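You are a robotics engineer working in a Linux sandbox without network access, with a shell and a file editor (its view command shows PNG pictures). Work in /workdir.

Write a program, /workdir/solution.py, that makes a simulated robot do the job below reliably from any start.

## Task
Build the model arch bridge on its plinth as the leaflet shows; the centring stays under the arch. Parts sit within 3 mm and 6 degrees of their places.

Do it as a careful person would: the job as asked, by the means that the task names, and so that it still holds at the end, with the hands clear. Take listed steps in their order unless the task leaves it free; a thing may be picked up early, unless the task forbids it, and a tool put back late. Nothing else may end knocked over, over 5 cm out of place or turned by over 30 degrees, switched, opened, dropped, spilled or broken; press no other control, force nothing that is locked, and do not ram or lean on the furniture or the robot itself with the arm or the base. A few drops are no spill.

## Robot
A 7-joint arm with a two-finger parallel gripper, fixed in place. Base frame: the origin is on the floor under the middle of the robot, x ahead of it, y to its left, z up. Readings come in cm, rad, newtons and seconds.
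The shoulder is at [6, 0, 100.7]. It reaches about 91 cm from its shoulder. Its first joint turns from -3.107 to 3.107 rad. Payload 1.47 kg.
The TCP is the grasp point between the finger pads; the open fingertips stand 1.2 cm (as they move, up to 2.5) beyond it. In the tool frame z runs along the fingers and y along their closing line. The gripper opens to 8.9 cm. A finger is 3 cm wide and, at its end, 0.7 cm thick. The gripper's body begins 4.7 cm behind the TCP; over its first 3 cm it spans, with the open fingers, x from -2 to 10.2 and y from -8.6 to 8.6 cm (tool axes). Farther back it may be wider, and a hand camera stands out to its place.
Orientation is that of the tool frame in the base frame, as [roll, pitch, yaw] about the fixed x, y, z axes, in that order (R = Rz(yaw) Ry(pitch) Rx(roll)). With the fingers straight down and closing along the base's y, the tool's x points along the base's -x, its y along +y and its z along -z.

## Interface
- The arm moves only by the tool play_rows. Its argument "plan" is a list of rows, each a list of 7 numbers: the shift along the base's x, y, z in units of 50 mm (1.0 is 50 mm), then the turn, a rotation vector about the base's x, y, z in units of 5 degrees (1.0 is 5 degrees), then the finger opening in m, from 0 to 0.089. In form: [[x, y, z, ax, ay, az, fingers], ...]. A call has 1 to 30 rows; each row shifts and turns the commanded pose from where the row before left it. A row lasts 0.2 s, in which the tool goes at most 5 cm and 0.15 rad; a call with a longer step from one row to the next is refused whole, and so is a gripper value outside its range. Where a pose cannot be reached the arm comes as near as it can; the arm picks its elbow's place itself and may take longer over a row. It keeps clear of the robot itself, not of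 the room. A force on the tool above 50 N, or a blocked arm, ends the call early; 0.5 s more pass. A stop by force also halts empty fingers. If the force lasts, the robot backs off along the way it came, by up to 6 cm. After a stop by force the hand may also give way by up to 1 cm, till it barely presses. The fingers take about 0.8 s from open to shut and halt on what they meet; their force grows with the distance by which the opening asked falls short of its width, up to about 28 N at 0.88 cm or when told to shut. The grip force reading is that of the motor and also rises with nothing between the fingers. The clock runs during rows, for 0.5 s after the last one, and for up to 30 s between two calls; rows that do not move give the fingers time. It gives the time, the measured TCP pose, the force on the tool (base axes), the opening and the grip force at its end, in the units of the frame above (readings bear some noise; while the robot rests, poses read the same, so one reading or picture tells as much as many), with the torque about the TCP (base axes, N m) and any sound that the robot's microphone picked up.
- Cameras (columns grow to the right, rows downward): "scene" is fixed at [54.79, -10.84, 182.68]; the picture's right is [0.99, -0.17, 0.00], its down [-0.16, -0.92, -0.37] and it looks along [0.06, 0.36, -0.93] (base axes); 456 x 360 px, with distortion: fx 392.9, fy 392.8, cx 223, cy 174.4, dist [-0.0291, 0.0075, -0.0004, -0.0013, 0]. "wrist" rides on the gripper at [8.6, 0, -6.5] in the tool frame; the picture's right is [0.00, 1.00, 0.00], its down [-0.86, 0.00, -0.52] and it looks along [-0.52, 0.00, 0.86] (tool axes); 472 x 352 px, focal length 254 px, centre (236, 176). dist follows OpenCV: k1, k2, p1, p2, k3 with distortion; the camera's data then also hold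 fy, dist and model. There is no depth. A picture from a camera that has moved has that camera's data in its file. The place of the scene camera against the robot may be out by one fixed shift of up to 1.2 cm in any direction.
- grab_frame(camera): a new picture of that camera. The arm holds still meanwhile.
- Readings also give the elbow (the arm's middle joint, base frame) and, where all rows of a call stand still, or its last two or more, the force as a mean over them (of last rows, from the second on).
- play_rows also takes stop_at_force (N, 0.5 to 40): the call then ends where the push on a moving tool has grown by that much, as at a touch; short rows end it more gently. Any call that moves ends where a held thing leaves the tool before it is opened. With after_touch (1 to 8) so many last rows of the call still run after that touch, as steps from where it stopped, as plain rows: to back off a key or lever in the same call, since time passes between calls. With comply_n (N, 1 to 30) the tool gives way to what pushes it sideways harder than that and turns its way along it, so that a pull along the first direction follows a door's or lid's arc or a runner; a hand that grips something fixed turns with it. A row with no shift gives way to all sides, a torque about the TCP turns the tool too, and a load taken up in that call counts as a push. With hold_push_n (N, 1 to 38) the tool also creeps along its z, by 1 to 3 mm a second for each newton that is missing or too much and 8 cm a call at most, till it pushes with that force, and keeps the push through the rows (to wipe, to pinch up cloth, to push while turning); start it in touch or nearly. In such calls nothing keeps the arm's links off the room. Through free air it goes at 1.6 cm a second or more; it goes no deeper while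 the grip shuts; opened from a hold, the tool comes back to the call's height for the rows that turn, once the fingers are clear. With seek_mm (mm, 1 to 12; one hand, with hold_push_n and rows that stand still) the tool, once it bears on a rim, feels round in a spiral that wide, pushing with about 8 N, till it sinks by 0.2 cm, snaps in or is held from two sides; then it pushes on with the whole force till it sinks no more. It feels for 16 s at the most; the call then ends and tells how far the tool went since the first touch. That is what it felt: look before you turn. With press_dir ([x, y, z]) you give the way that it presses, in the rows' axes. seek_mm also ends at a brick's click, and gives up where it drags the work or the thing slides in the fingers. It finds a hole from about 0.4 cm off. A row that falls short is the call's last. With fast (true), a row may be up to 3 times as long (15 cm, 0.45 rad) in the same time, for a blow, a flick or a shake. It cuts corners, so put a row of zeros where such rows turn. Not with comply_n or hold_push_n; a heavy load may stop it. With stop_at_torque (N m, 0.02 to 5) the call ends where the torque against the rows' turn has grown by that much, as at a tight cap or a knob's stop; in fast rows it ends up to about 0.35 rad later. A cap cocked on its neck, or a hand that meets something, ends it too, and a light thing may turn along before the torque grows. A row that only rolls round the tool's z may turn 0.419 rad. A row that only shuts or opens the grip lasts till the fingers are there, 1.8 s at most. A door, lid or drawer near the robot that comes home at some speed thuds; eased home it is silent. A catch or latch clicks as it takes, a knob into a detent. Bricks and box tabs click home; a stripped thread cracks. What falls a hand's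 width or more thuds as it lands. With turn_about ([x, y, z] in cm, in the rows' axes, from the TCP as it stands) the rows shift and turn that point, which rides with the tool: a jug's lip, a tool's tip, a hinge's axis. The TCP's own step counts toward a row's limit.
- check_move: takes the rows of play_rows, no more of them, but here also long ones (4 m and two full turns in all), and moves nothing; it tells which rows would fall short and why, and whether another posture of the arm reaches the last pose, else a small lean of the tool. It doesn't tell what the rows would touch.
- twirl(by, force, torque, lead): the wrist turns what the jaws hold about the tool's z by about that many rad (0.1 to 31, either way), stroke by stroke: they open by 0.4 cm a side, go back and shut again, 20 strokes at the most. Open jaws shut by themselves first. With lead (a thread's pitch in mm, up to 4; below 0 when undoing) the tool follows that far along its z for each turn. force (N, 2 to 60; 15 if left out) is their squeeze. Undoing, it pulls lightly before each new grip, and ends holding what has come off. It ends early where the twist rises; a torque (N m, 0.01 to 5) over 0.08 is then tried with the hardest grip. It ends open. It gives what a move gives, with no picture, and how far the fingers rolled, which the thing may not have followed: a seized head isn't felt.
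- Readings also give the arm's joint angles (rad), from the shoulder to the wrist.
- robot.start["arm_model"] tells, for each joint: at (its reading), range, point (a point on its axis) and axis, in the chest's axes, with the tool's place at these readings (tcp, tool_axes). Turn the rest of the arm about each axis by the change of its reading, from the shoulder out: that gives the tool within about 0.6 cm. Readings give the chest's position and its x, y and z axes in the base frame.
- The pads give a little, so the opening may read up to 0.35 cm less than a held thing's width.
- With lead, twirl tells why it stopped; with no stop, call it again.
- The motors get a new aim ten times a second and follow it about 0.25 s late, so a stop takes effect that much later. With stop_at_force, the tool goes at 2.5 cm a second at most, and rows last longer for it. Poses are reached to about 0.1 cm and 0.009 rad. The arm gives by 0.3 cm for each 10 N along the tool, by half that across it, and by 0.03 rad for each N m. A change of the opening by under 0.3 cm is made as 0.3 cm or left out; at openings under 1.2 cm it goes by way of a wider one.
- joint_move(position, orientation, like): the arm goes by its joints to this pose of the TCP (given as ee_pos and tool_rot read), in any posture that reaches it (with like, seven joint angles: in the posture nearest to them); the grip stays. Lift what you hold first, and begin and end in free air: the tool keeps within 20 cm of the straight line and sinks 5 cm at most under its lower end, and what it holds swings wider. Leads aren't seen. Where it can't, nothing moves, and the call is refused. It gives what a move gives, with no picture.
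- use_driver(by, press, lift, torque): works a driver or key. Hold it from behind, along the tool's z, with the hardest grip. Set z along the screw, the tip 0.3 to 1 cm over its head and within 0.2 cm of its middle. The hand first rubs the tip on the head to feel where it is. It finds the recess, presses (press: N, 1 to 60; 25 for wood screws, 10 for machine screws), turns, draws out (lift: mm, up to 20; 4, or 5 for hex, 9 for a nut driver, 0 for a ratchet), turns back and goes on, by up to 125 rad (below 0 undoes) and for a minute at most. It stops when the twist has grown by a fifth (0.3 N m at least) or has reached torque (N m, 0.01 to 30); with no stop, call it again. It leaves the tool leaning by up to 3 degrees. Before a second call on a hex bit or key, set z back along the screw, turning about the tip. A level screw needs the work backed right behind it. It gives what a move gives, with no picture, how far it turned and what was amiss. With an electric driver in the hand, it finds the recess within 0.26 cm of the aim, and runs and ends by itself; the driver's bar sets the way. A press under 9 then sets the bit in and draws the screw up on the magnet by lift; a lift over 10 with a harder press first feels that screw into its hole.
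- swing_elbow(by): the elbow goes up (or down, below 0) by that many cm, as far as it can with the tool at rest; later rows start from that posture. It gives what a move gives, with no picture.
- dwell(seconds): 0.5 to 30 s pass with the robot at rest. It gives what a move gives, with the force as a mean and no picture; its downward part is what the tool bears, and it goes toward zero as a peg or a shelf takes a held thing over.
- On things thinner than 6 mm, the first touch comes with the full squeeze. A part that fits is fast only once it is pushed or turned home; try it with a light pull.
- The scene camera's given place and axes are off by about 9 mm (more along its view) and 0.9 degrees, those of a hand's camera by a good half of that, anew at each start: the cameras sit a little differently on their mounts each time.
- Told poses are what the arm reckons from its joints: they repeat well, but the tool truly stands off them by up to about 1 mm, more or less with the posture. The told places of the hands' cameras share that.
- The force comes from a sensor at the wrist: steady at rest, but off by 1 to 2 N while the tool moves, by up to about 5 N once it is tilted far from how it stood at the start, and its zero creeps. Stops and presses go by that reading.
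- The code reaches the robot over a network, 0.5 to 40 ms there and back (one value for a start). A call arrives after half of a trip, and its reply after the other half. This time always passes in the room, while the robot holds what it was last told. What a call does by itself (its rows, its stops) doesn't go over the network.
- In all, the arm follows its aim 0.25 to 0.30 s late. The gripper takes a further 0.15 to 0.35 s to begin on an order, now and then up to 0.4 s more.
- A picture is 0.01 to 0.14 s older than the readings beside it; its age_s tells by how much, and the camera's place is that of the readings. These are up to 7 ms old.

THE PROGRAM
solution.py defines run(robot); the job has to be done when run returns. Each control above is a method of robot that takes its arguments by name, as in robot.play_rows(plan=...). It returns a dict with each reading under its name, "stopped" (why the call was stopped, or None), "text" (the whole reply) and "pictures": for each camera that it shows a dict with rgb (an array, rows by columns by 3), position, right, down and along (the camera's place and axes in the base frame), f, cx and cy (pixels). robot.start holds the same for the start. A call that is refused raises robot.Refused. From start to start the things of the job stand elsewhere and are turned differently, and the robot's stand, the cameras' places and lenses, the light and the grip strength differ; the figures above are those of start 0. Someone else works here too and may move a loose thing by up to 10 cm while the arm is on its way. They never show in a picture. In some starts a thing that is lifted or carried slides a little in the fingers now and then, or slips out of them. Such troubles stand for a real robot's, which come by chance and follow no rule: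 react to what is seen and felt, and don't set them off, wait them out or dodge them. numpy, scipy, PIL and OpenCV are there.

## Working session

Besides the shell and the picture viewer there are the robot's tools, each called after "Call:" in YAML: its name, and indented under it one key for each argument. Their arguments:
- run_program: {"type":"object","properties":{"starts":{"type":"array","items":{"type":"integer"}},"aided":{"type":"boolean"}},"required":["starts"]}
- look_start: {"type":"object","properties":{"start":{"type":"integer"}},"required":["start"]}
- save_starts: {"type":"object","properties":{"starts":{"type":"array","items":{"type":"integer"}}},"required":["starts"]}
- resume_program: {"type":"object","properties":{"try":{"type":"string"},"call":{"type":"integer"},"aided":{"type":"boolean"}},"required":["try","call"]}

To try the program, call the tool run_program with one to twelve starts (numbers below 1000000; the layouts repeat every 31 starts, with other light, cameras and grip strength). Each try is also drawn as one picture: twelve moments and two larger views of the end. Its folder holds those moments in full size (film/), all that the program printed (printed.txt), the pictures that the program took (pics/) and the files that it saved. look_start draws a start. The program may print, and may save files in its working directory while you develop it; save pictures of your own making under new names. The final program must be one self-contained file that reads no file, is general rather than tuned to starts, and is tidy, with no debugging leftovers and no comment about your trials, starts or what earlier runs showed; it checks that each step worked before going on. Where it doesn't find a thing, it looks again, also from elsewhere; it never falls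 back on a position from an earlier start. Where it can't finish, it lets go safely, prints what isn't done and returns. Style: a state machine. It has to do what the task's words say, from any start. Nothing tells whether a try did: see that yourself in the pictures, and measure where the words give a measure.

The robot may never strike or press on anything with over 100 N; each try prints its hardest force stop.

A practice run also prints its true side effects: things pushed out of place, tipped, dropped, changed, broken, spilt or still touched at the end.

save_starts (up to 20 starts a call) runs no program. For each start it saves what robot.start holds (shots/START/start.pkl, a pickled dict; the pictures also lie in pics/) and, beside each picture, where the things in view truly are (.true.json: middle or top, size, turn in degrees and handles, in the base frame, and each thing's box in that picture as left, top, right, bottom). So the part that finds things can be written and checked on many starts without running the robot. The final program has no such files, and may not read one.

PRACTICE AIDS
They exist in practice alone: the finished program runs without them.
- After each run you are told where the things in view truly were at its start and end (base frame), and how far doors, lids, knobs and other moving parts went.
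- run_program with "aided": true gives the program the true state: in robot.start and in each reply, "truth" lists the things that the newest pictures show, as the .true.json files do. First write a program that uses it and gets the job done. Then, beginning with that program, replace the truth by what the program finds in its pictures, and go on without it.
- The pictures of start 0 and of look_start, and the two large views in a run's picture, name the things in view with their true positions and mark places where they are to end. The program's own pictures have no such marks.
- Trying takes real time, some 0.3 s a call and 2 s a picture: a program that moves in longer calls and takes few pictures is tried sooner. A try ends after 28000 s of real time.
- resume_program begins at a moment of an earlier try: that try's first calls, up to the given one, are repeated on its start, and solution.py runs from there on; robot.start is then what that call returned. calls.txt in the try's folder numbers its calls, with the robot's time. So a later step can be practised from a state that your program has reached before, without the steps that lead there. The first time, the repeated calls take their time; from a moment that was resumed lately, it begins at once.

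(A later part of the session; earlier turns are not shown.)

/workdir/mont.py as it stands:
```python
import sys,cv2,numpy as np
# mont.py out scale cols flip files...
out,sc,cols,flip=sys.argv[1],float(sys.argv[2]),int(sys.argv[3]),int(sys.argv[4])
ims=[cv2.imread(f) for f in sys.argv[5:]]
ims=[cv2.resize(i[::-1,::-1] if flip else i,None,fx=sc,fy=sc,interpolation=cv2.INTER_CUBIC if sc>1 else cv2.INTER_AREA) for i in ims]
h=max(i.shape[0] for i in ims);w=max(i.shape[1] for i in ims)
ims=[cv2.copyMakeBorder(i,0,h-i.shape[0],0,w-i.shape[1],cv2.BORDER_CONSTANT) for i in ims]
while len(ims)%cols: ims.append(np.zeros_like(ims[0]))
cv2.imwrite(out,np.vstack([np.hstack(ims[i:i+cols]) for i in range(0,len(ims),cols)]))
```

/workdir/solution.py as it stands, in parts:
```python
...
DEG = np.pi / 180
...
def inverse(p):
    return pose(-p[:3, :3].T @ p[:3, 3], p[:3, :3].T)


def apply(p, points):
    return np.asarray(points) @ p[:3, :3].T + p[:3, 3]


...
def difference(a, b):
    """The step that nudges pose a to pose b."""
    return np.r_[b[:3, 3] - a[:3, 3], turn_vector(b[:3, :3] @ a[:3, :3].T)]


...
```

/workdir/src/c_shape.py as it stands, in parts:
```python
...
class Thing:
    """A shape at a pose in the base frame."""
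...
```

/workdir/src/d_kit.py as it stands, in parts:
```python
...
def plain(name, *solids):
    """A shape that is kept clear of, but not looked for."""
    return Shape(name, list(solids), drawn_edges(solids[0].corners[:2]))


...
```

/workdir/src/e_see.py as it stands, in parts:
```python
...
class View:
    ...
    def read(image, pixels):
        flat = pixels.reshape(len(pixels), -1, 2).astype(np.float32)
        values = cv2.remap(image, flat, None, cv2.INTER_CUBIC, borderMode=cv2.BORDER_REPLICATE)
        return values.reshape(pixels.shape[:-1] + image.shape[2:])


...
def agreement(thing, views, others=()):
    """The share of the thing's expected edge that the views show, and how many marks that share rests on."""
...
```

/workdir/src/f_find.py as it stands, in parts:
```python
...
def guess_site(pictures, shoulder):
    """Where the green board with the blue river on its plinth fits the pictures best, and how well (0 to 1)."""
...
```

View /workdir/start0/pics/000_scene.png

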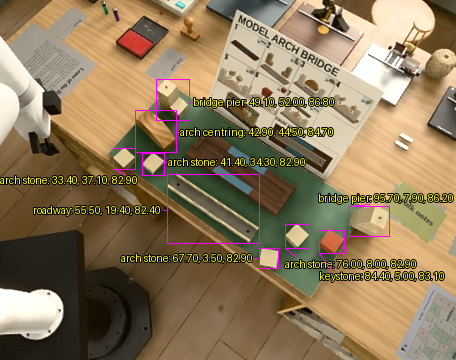

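```bash
cd /workdir; cat > build.sh <<'EOF'
#!/bin/bash
# build.sh [main]: concatenates the sources (and an experiment) to solution.py
cd /workdir
if [ -n "$1" ]; then cat src/[a-y]_*.py "$1" > solution.py; else cat src/[a-z]_*.py > solution.py; fi
python -c "import ast;ast.parse(open('solution.py').read())" && wc -l solution.py
EOF
chmod +x build.sh
cat > exp4.py <<'EOF'

import pickle,time
UNSEEN = plain("parts", box((-48, 48), (-22, 26), (DESK, 11)))
DOUBT = plain("doubt", box((-70, 70), (-25, 90), (DESK, 17)), box((-28, 28), (6, 90), (DESK, 32)))
def run(robot):
    np.set_printoptions(precision=2,suppress=True)
    arm=Arm(robot); shots=[]
    grab=robot.grab_frame
    class R:
        def __getattr__(s,k): return getattr(robot,k)
        def grab_frame(s,camera):
            r=grab(camera=camera); shots.append(dict(pic=r['pictures'][camera],g=arm.width,truth=r.get('truth'))); return r
    arm.robot=R()
    site,score=guess_site([robot.start['pictures']['scene']],arm.kinematics.shoulder)
    def look(tag,target,dist,yaw,tilt,obst):
        t=time.time();t0=arm.reading['time_s']
        a=np.arctan2(site[1,0],site[0,0])
        v=arm.look(apply(site,target),dist,a+yaw*DEG,tilt*DEG,[Thing(s,site) for s in obst]); shots[-1]['tag']=tag
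        c=inverse(site)@v.camera
        print(tag,c[:3,3],c[:3,2],'%.1f %.1f'%(time.time()-t,arm.reading['time_s']-t0),arm.joints)
        return v
    v=look('over',(0,-2,0),46,-90,0,[DOUBT])
    site2,score2=guess_site([shots[-1]['pic']],arm.kinematics.shoulder)
    print(score,score2,difference(site,site2))
    site=site2
    pl=Thing(PLINTH,site); views=[v]
    fit([pl],views,reaches=(10,7,5,3,2),spread=(2,2,2,.01,.01,.1)); site=pl.at
    print('agree',agreement(pl,views),difference(site2,site))
    obst=[UNSEEN,LEAFLET,DESK_THINGS]
    for tag,target,dist,yaw,tilt in (('L',(-29,0,1),38,-90,0),('L',(-29,0,1),36,-170,0),('L',(-29,0,1),34,-20,5),
                                ('P',(0,0,1),29,-170,-10),('P',(0,0,1),29,120,40),('P',(0,0,1),29,-90,-15),('P',(0,0,1),29,-10,0),('P',(0,0,1),29,-60,30),
                                ('R',(29,0,1),36,-20,15),('R',(29,0,1),38,-90,0),('R',(29,0,1),34,-160,0)):
        views.append(look(tag,target,dist,yaw,tilt,obst))
        if tag=='P':
            s=fit([pl],[w for w,sh in zip(views,shots) if sh['tag'] in('P','over')],reaches=(9,6,4,3,2,1.5),slack=ARM_NOISE,calibrate=True) if 0 else None
    pickle.dump(dict(shots=shots,site=site,start={k:v for k,v in robot.start.items()}),open('survey.pkl','wb'))
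EOF
./build.sh exp4.py
```

```text
829 solution.py
```

Call:
run_program:
  starts: [0,1]
  aided: true

```text
start 0: the program ran to its end; ended at 60 s after 36 calls; force stops 0; side effects: none; picture: runs/008_start0/film.png
truly, at the start (base frame, cm): bridge pier middle [49.1, 52.0, 86.8], turned 135.0 degrees; bridge pier middle [95.7, 7.9, 86.2], turned 149.0 degrees; arch centring middle [42.9, 44.5, 84.7], turned 125.0 degrees; arch stone middle [33.4, 37.1, 82.9], turned 38.0 degrees; arch stone middle [41.4, 34.3, 82.9], turned -48.0 degrees; arch stone middle [67.7, 3.5, 82.9], turned 69.0 degrees; arch stone middle [76.0, 8.0, 82.9], turned 126.0 degrees; keystone middle [84.4, 5.0, 83.1], turned 133.0 degrees; roadway middle [55.5, 19.4, 82.4], turned -44.0 degrees
truly, at the end (base frame, cm): bridge pier middle [49.1, 52.0, 86.8], turned 135.0 degrees; bridge pier middle [95.7, 7.9, 86.2], turned 149.0 degrees; arch centring middle [42.9, 44.5, 84.7], turned 125.0 degrees; arch stone middle [33.4, 37.1, 82.9], turned 38.0 degrees; arch stone middle [41.4, 34.3, 82.9], turned -48.0 degrees; arch stone middle [67.7, 3.5, 82.9], turned 69.0 degrees; arch stone middle [76.0, 8.0, 82.9], turned 126.0 degrees; keystone middle [84.4, 5.0, 83.1], turned 133.0 degrees; roadway middle [55.5, 19.4, 82.4], turned -44.0 degrees; bridge plinth middle [64.7, 28.6, 82.3], turned -45.0 degrees; model board middle [62.6, 26.5, 80.7], turned -45.0 degrees; bridge leaflet middle [80.2, 44.2, 93.3], turned -45.0 degrees; booklet middle [110.3, 9.9, 80.3], turned -52.0 degrees; booklet middle [110.3, 9.9, 80.1], turned -41.0 degrees
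over [ -0.02 -21.85  41.53] [ 0.    0.52 -0.86] 13.0 8.0 [ 0.79  0.36 -0.59  1.14  0.2   1.7   2.62]
0.6920621505320536 0.7944983473037504 [-1.77  0.06  1.94  0.    0.    0.02]
agree (np.float64(0.9689102145265388), 195.0) [-0.05 -0.06  0.42  0.    0.01  0.  ]
L [-29.37 -16.52  35.21] [ 0.01  0.52 -0.85] 6.9 4.6 [ 1.83  0.63 -1.42  1.28  0.63  1.71  2.9 ]
L [-44.58  -2.84  33.34] [ 0.52  0.09 -0.85] 11.1 6.8 [ 1.12  0.64 -0.19  0.81  0.11  1.7  -1.56]
L [-18.11  -4.17  32.96] [-0.4   0.15 -0.9 ] 8.4 5.7 [ 1.03  0.57 -0.24  0.96  0.05  1.66  1.94]
P [-16.78  -3.02  24.37] [ 0.66  0.12 -0.74] 10.6 6.1 [ 0.56  0.47  0.09  1.31 -0.21  1.31 -1.86]
P [ 3.36 -6.39 29.13] [-0.07  0.13 -0.99] 5.3 2.9 [ 0.09  0.23  0.06  1.83  0.79  0.95 -1.61]
P [ -0.21 -18.95  22.96] [ 0.01  0.72 -0.69] 10.5 6.6 [ 0.55  0.15 -0.19  1.83  0.17  0.93  2.62]
P [12.01 -2.33 27.3 ] [-0.5   0.09 -0.86] 5.3 3.2 [ 0.41  0.81 -0.02  0.72  0.02  1.62  1.35]
P [-2.56 -0.18 29.86] [-0.01  0.01 -1.  ] 4.6 2.6 [ 0.78  0.53 -0.06  1.29 -0.51  1.32  1.63]
R [25.99 -1.16 36.86] [-0.01 -0.   -1.  ] 5.0 2.8 [ 0.27  0.68 -0.04  0.94 -0.33  1.12  0.75]
R [ 28.74 -24.78  29.78] [ 0.01  0.72 -0.69] 5.9 3.5 [-0.1   0.78  0.02  0.69  0.19  1.51  2.26]
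R [ 8.03 -7.72 26.59] [ 0.69  0.25 -0.68] 10.9 7.1 [ 0.15  0.69  0.2   0.93 -0.3   1.33 -2.39]

start 1: the program ran to its end; ended at 53 s after 36 calls; force stops 0; side effects: none; picture: runs/008_start1/film.png
truly, at the start (base frame, cm): bridge pier middle [68.3, 19.9, 86.8], turned -90.0 degrees; bridge pier middle [68.4, -26.8, 86.8], turned -70.0 degrees; arch centring middle [58.0, 25.1, 84.7], turned -101.0 degrees; arch stone middle [45.5, 28.0, 82.9], turned -17.0 degrees; arch stone middle [50.2, 17.3, 82.9], turned -12.0 degrees; arch stone middle [55.8, -33.9, 82.9], turned 0.0 degrees; arch stone middle [62.1, -35.9, 82.3], turned 178.0 degrees; keystone middle [57.5, -21.2, 83.1], turned -74.0 degrees; roadway middle [48.0, -0.5, 82.4], turned -89.0 degrees; model board middle [58.0, -0.5, 80.7], turned -90.0 degrees; bridge plinth middle [61.0, -0.5, 82.3], turned -90.0 degrees
truly, at the end (base frame, cm): bridge pier middle [68.3, 19.9, 86.8], turned -90.0 degrees; bridge pier middle [68.4, -26.8, 86.8], turned -70.0 degrees; arch centring middle [58.0, 25.1, 84.7], turned -101.0 degrees; arch stone middle [45.5, 28.0, 82.9], turned -17.0 degrees; arch stone middle [50.2, 17.3, 82.9], turned -12.0 degrees; arch stone middle [55.8, -33.9, 82.9], turned 0.0 degrees; arch stone middle [62.1, -35.9, 82.3], turned 178.0 degrees; keystone middle [57.5, -21.2, 83.1], turned -74.0 degrees; roadway middle [48.0, -0.5, 82.4], turned -89.0 degrees; bridge plinth middle [61.0, -0.5, 82.3], turned -90.0 degrees; model board middle [58.0, -0.5, 80.7], turned -90.0 degrees; bridge leaflet middle [83.0, -0.5, 93.3], turned -90.0 degrees; booklet middle [80.0, -46.0, 80.3], turned -97.0 degrees; booklet middle [80.0, -46.0, 80.1], turned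 -86.0 degrees
over [  0.02 -21.77  41.52] [-0.    0.52 -0.85] 5.0 3.2 [ 1.33 -0.5  -0.9   1.69 -0.4   1.76 -2.7 ]
0.44523471191080927 0.7397365231087941 [ 2.93 -1.02 -0.44  0.    0.    0.04]
agree (np.float64(0.9802571534129707), 144.0) [-0.12 -0.08  0.38  0.01 -0.   -0.  ]
L [-29.17 -16.24  35.43] [ 0.01  0.52 -0.86] 8.4 5.1 [ 0.61  0.28 -0.07  1.28  0.02  1.58 -2.62]
L [-42.62  -7.69  33.47] [ 0.46  0.26 -0.85] 5.5 3.2 [ 0.63  0.61 -0.07  0.84  0.03  1.69 -1.52]
L [-17.89  -3.98  32.93] [-0.41  0.15 -0.9 ] 9.8 6.1 [ 0.6   0.52 -0.22  1.03  0.04  1.66  2.31]
P [-16.75  -2.8   24.56] [ 0.65  0.11 -0.75] 10.1 6.9 [ 0.18  0.22  0.02  1.64 -0.18  1.29 -1.51]
P [ 3.45 -6.19 29.13] [-0.07  0.13 -0.99] 5.1 2.9 [ 0.03 -0.32 -0.26  2.46  0.74  0.59 -1.32]
P [ -0.19 -18.77  23.09] [ 0.01  0.72 -0.69] 5.7 3.5 [ 1.19 -0.52 -1.04  2.23 -0.59  0.99 -2.72]
P [12.1  -2.1  27.26] [-0.5   0.09 -0.86] 10.8 6.5 [ 0.52  0.29 -0.7   1.58  0.19  1.34  1.53]
P [-2.34  0.88 29.9 ] [-0.01  0.01 -1.  ] 3.9 2.6 [ 0.45  0.65 -0.28  1.05 -0.28  1.74  2.1 ]
R [34.94 -2.08 36.42] [-0.25  0.09 -0.96] 4.8 2.6 [-0.29  0.63 -0.17  0.83 -0.16  1.67  1.46]
R [ 28.77 -16.21  35.41] [ 0.    0.52 -0.86] 5.6 3.1 [-0.44  0.33 -0.15  1.24  0.05  1.59  2.55]
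R [15.05 -4.89 31.62] [ 0.49  0.17 -0.85] 11.4 7.3 [-0.58  0.4   0.23  1.24 -0.09  1.52 -2.3 ]
```

```bash
cd /workdir; ls runs/008_start0 runs/008_start0/pics; python mont.py v/a.png 0.9 4 1 runs/008_start0/pics/*_wrist.png
```

```text
runs/008_start0:
calls.txt
film
film.png
pics
printed.txt
solution.py
survey.pkl

runs/008_start0/pics:
000_scene.json
000_scene.png
000_wrist.json
000_wrist.png
004_wrist.json
004_wrist.png
008_wrist.json
008_wrist.png
012_wrist.json
012_wrist.png
016_wrist.json
016_wrist.png
020_wrist.json
020_wrist.png
023_wrist.json
023_wrist.png
027_wrist.json
027_wrist.png
030_wrist.json
030_wrist.png
034_wrist.json
034_wrist.png
037_wrist.json
037_wrist.png
041_wrist.json
041_wrist.png
045_wrist.json
045_wrist.png
```

View /workdir/v/a.png

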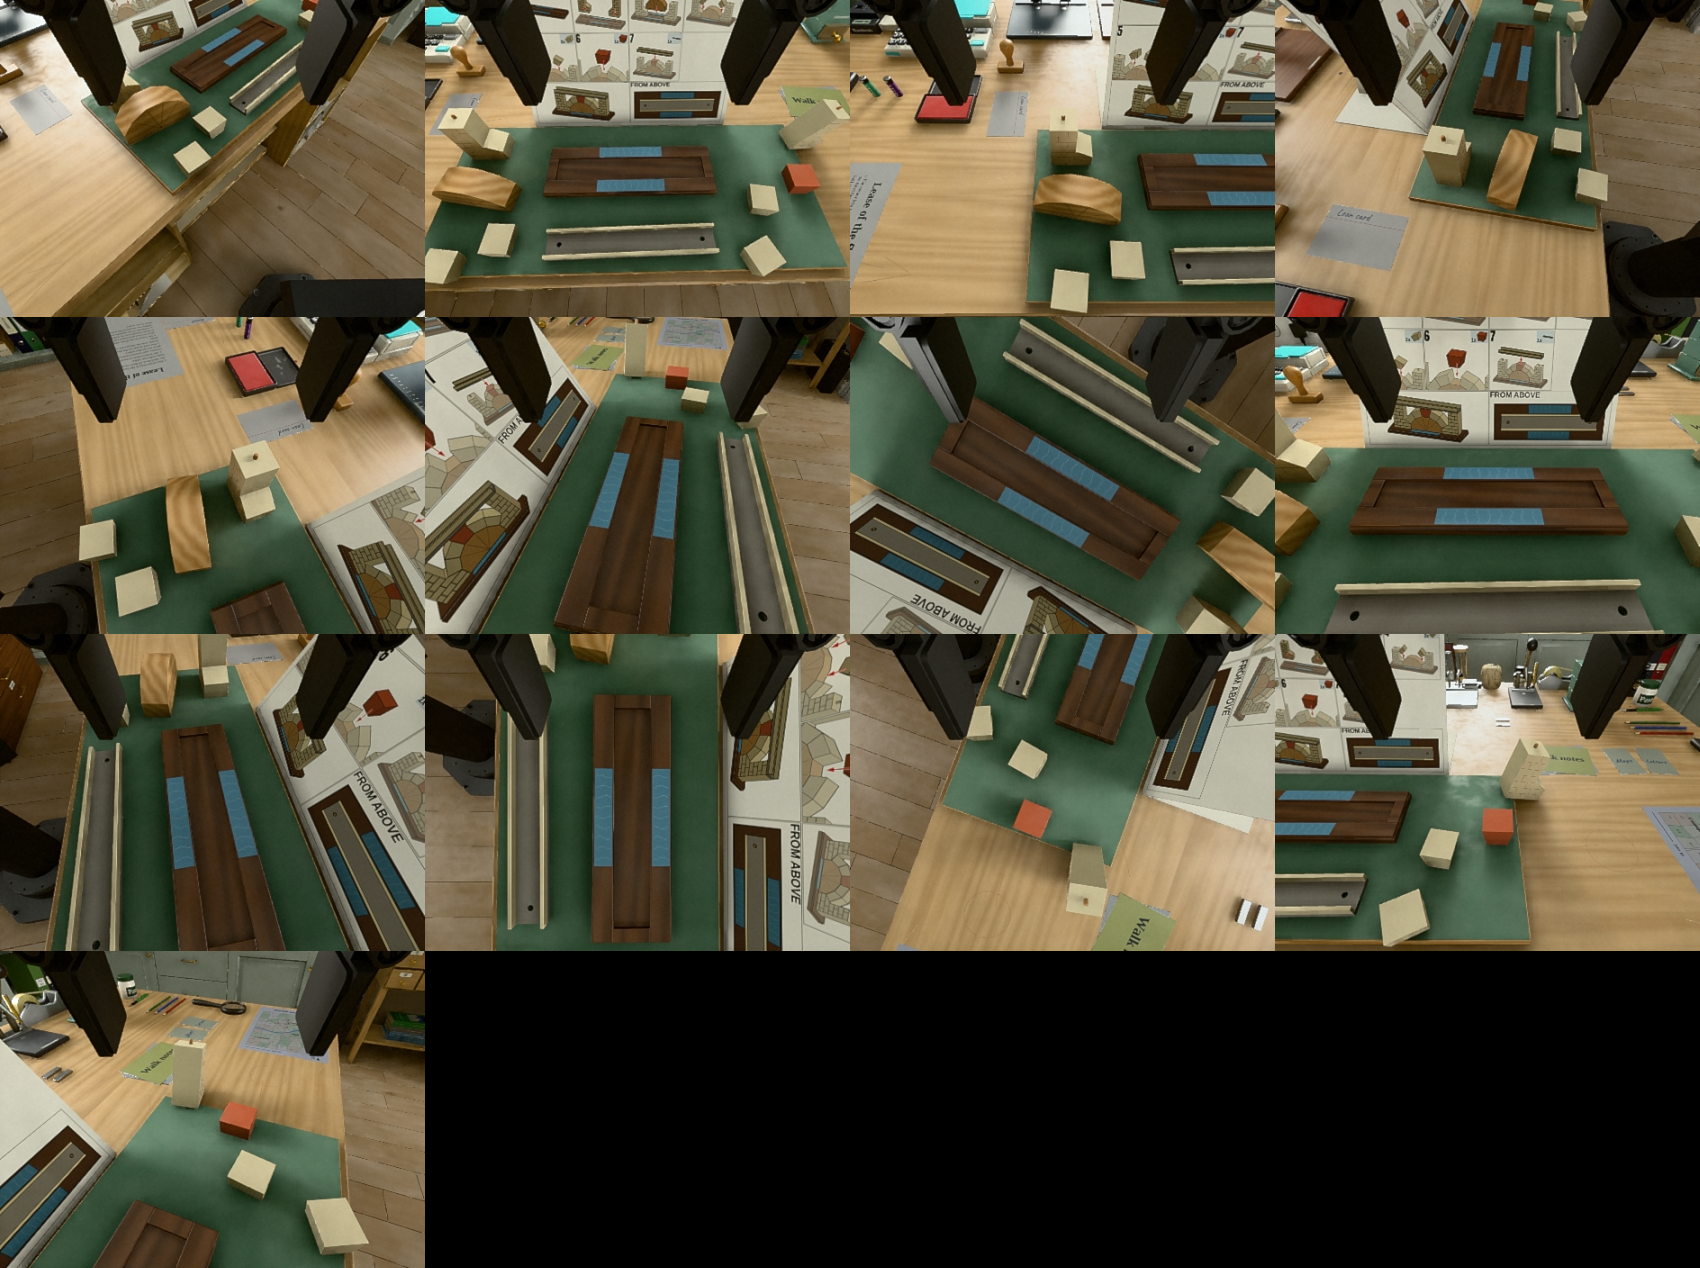

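```bash
cd /workdir; ls -l --time-style=full-iso runs/008_start0 runs/008_start1 solution.py; cat runs/008_start0/calls.txt | head -20; nproc
```

```text
-rw-r--r-- 1 agent agent 41891 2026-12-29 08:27:24.472823221 +0000 solution.py

runs/008_start0:
total 8396
-rw-r--r-- 1 agent agent     684 1970-01-01 00:00:00.000000000 +0000 calls.txt
drwxr-xr-x 2 agent agent    4096 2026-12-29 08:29:46.312816851 +0000 film
-rw-r--r-- 1 agent agent 1531583 1970-01-01 00:00:00.000000000 +0000 film.png
drwxr-xr-x 2 agent agent    4096 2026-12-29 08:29:37.871041466 +0000 pics
-rw-r--r-- 1 agent agent    1317 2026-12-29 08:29:37.884817229 +0000 printed.txt
-rw-r--r-- 1 agent agent   41891 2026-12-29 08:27:57.109318125 +0000 solution.py
-rw-r--r-- 1 agent agent 7002772 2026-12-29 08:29:37.888817229 +0000 survey.pkl

runs/008_start1:
total 8112
-rw-r--r-- 1 agent agent     681 1970-01-01 00:00:00.000000000 +0000 calls.txt
drwxr-xr-x 2 agent agent    4096 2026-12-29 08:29:34.248817393 +0000 film
-rw-r--r-- 1 agent agent 1239611 1970-01-01 00:00:00.000000000 +0000 film.png
drwxr-xr-x 2 agent agent    4096 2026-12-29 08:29:25.671889384 +0000 pics
-rw-r--r-- 1 agent agent    1316 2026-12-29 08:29:25.684817777 +0000 printed.txt
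-rw-r--r-- 1 agent agent   41891 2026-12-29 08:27:56.116634789 +0000 solution.py
-rw-r--r-- 1 agent agent 7003367 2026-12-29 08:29:25.692817777 +0000 survey.pkl
1 7.0 s joint_move
2 8.0 s dwell
3 8.0 s grab_frame
4 11.6 s joint_move
5 12.6 s dwell
6 12.6 s grab_frame
7 18.4 s joint_move
8 19.4 s dwell
9 19.4 s grab_frame
10 24.1 s joint_move
11 25.1 s dwell
12 25.2 s grab_frame
13 30.2 s joint_move
14 31.2 s dwell
15 31.2 s grab_frame
16 33.1 s joint_move
17 34.1 s dwell
18 34.1 s grab_frame
19 39.7 s joint_move
20 40.7 s dwell
2
```

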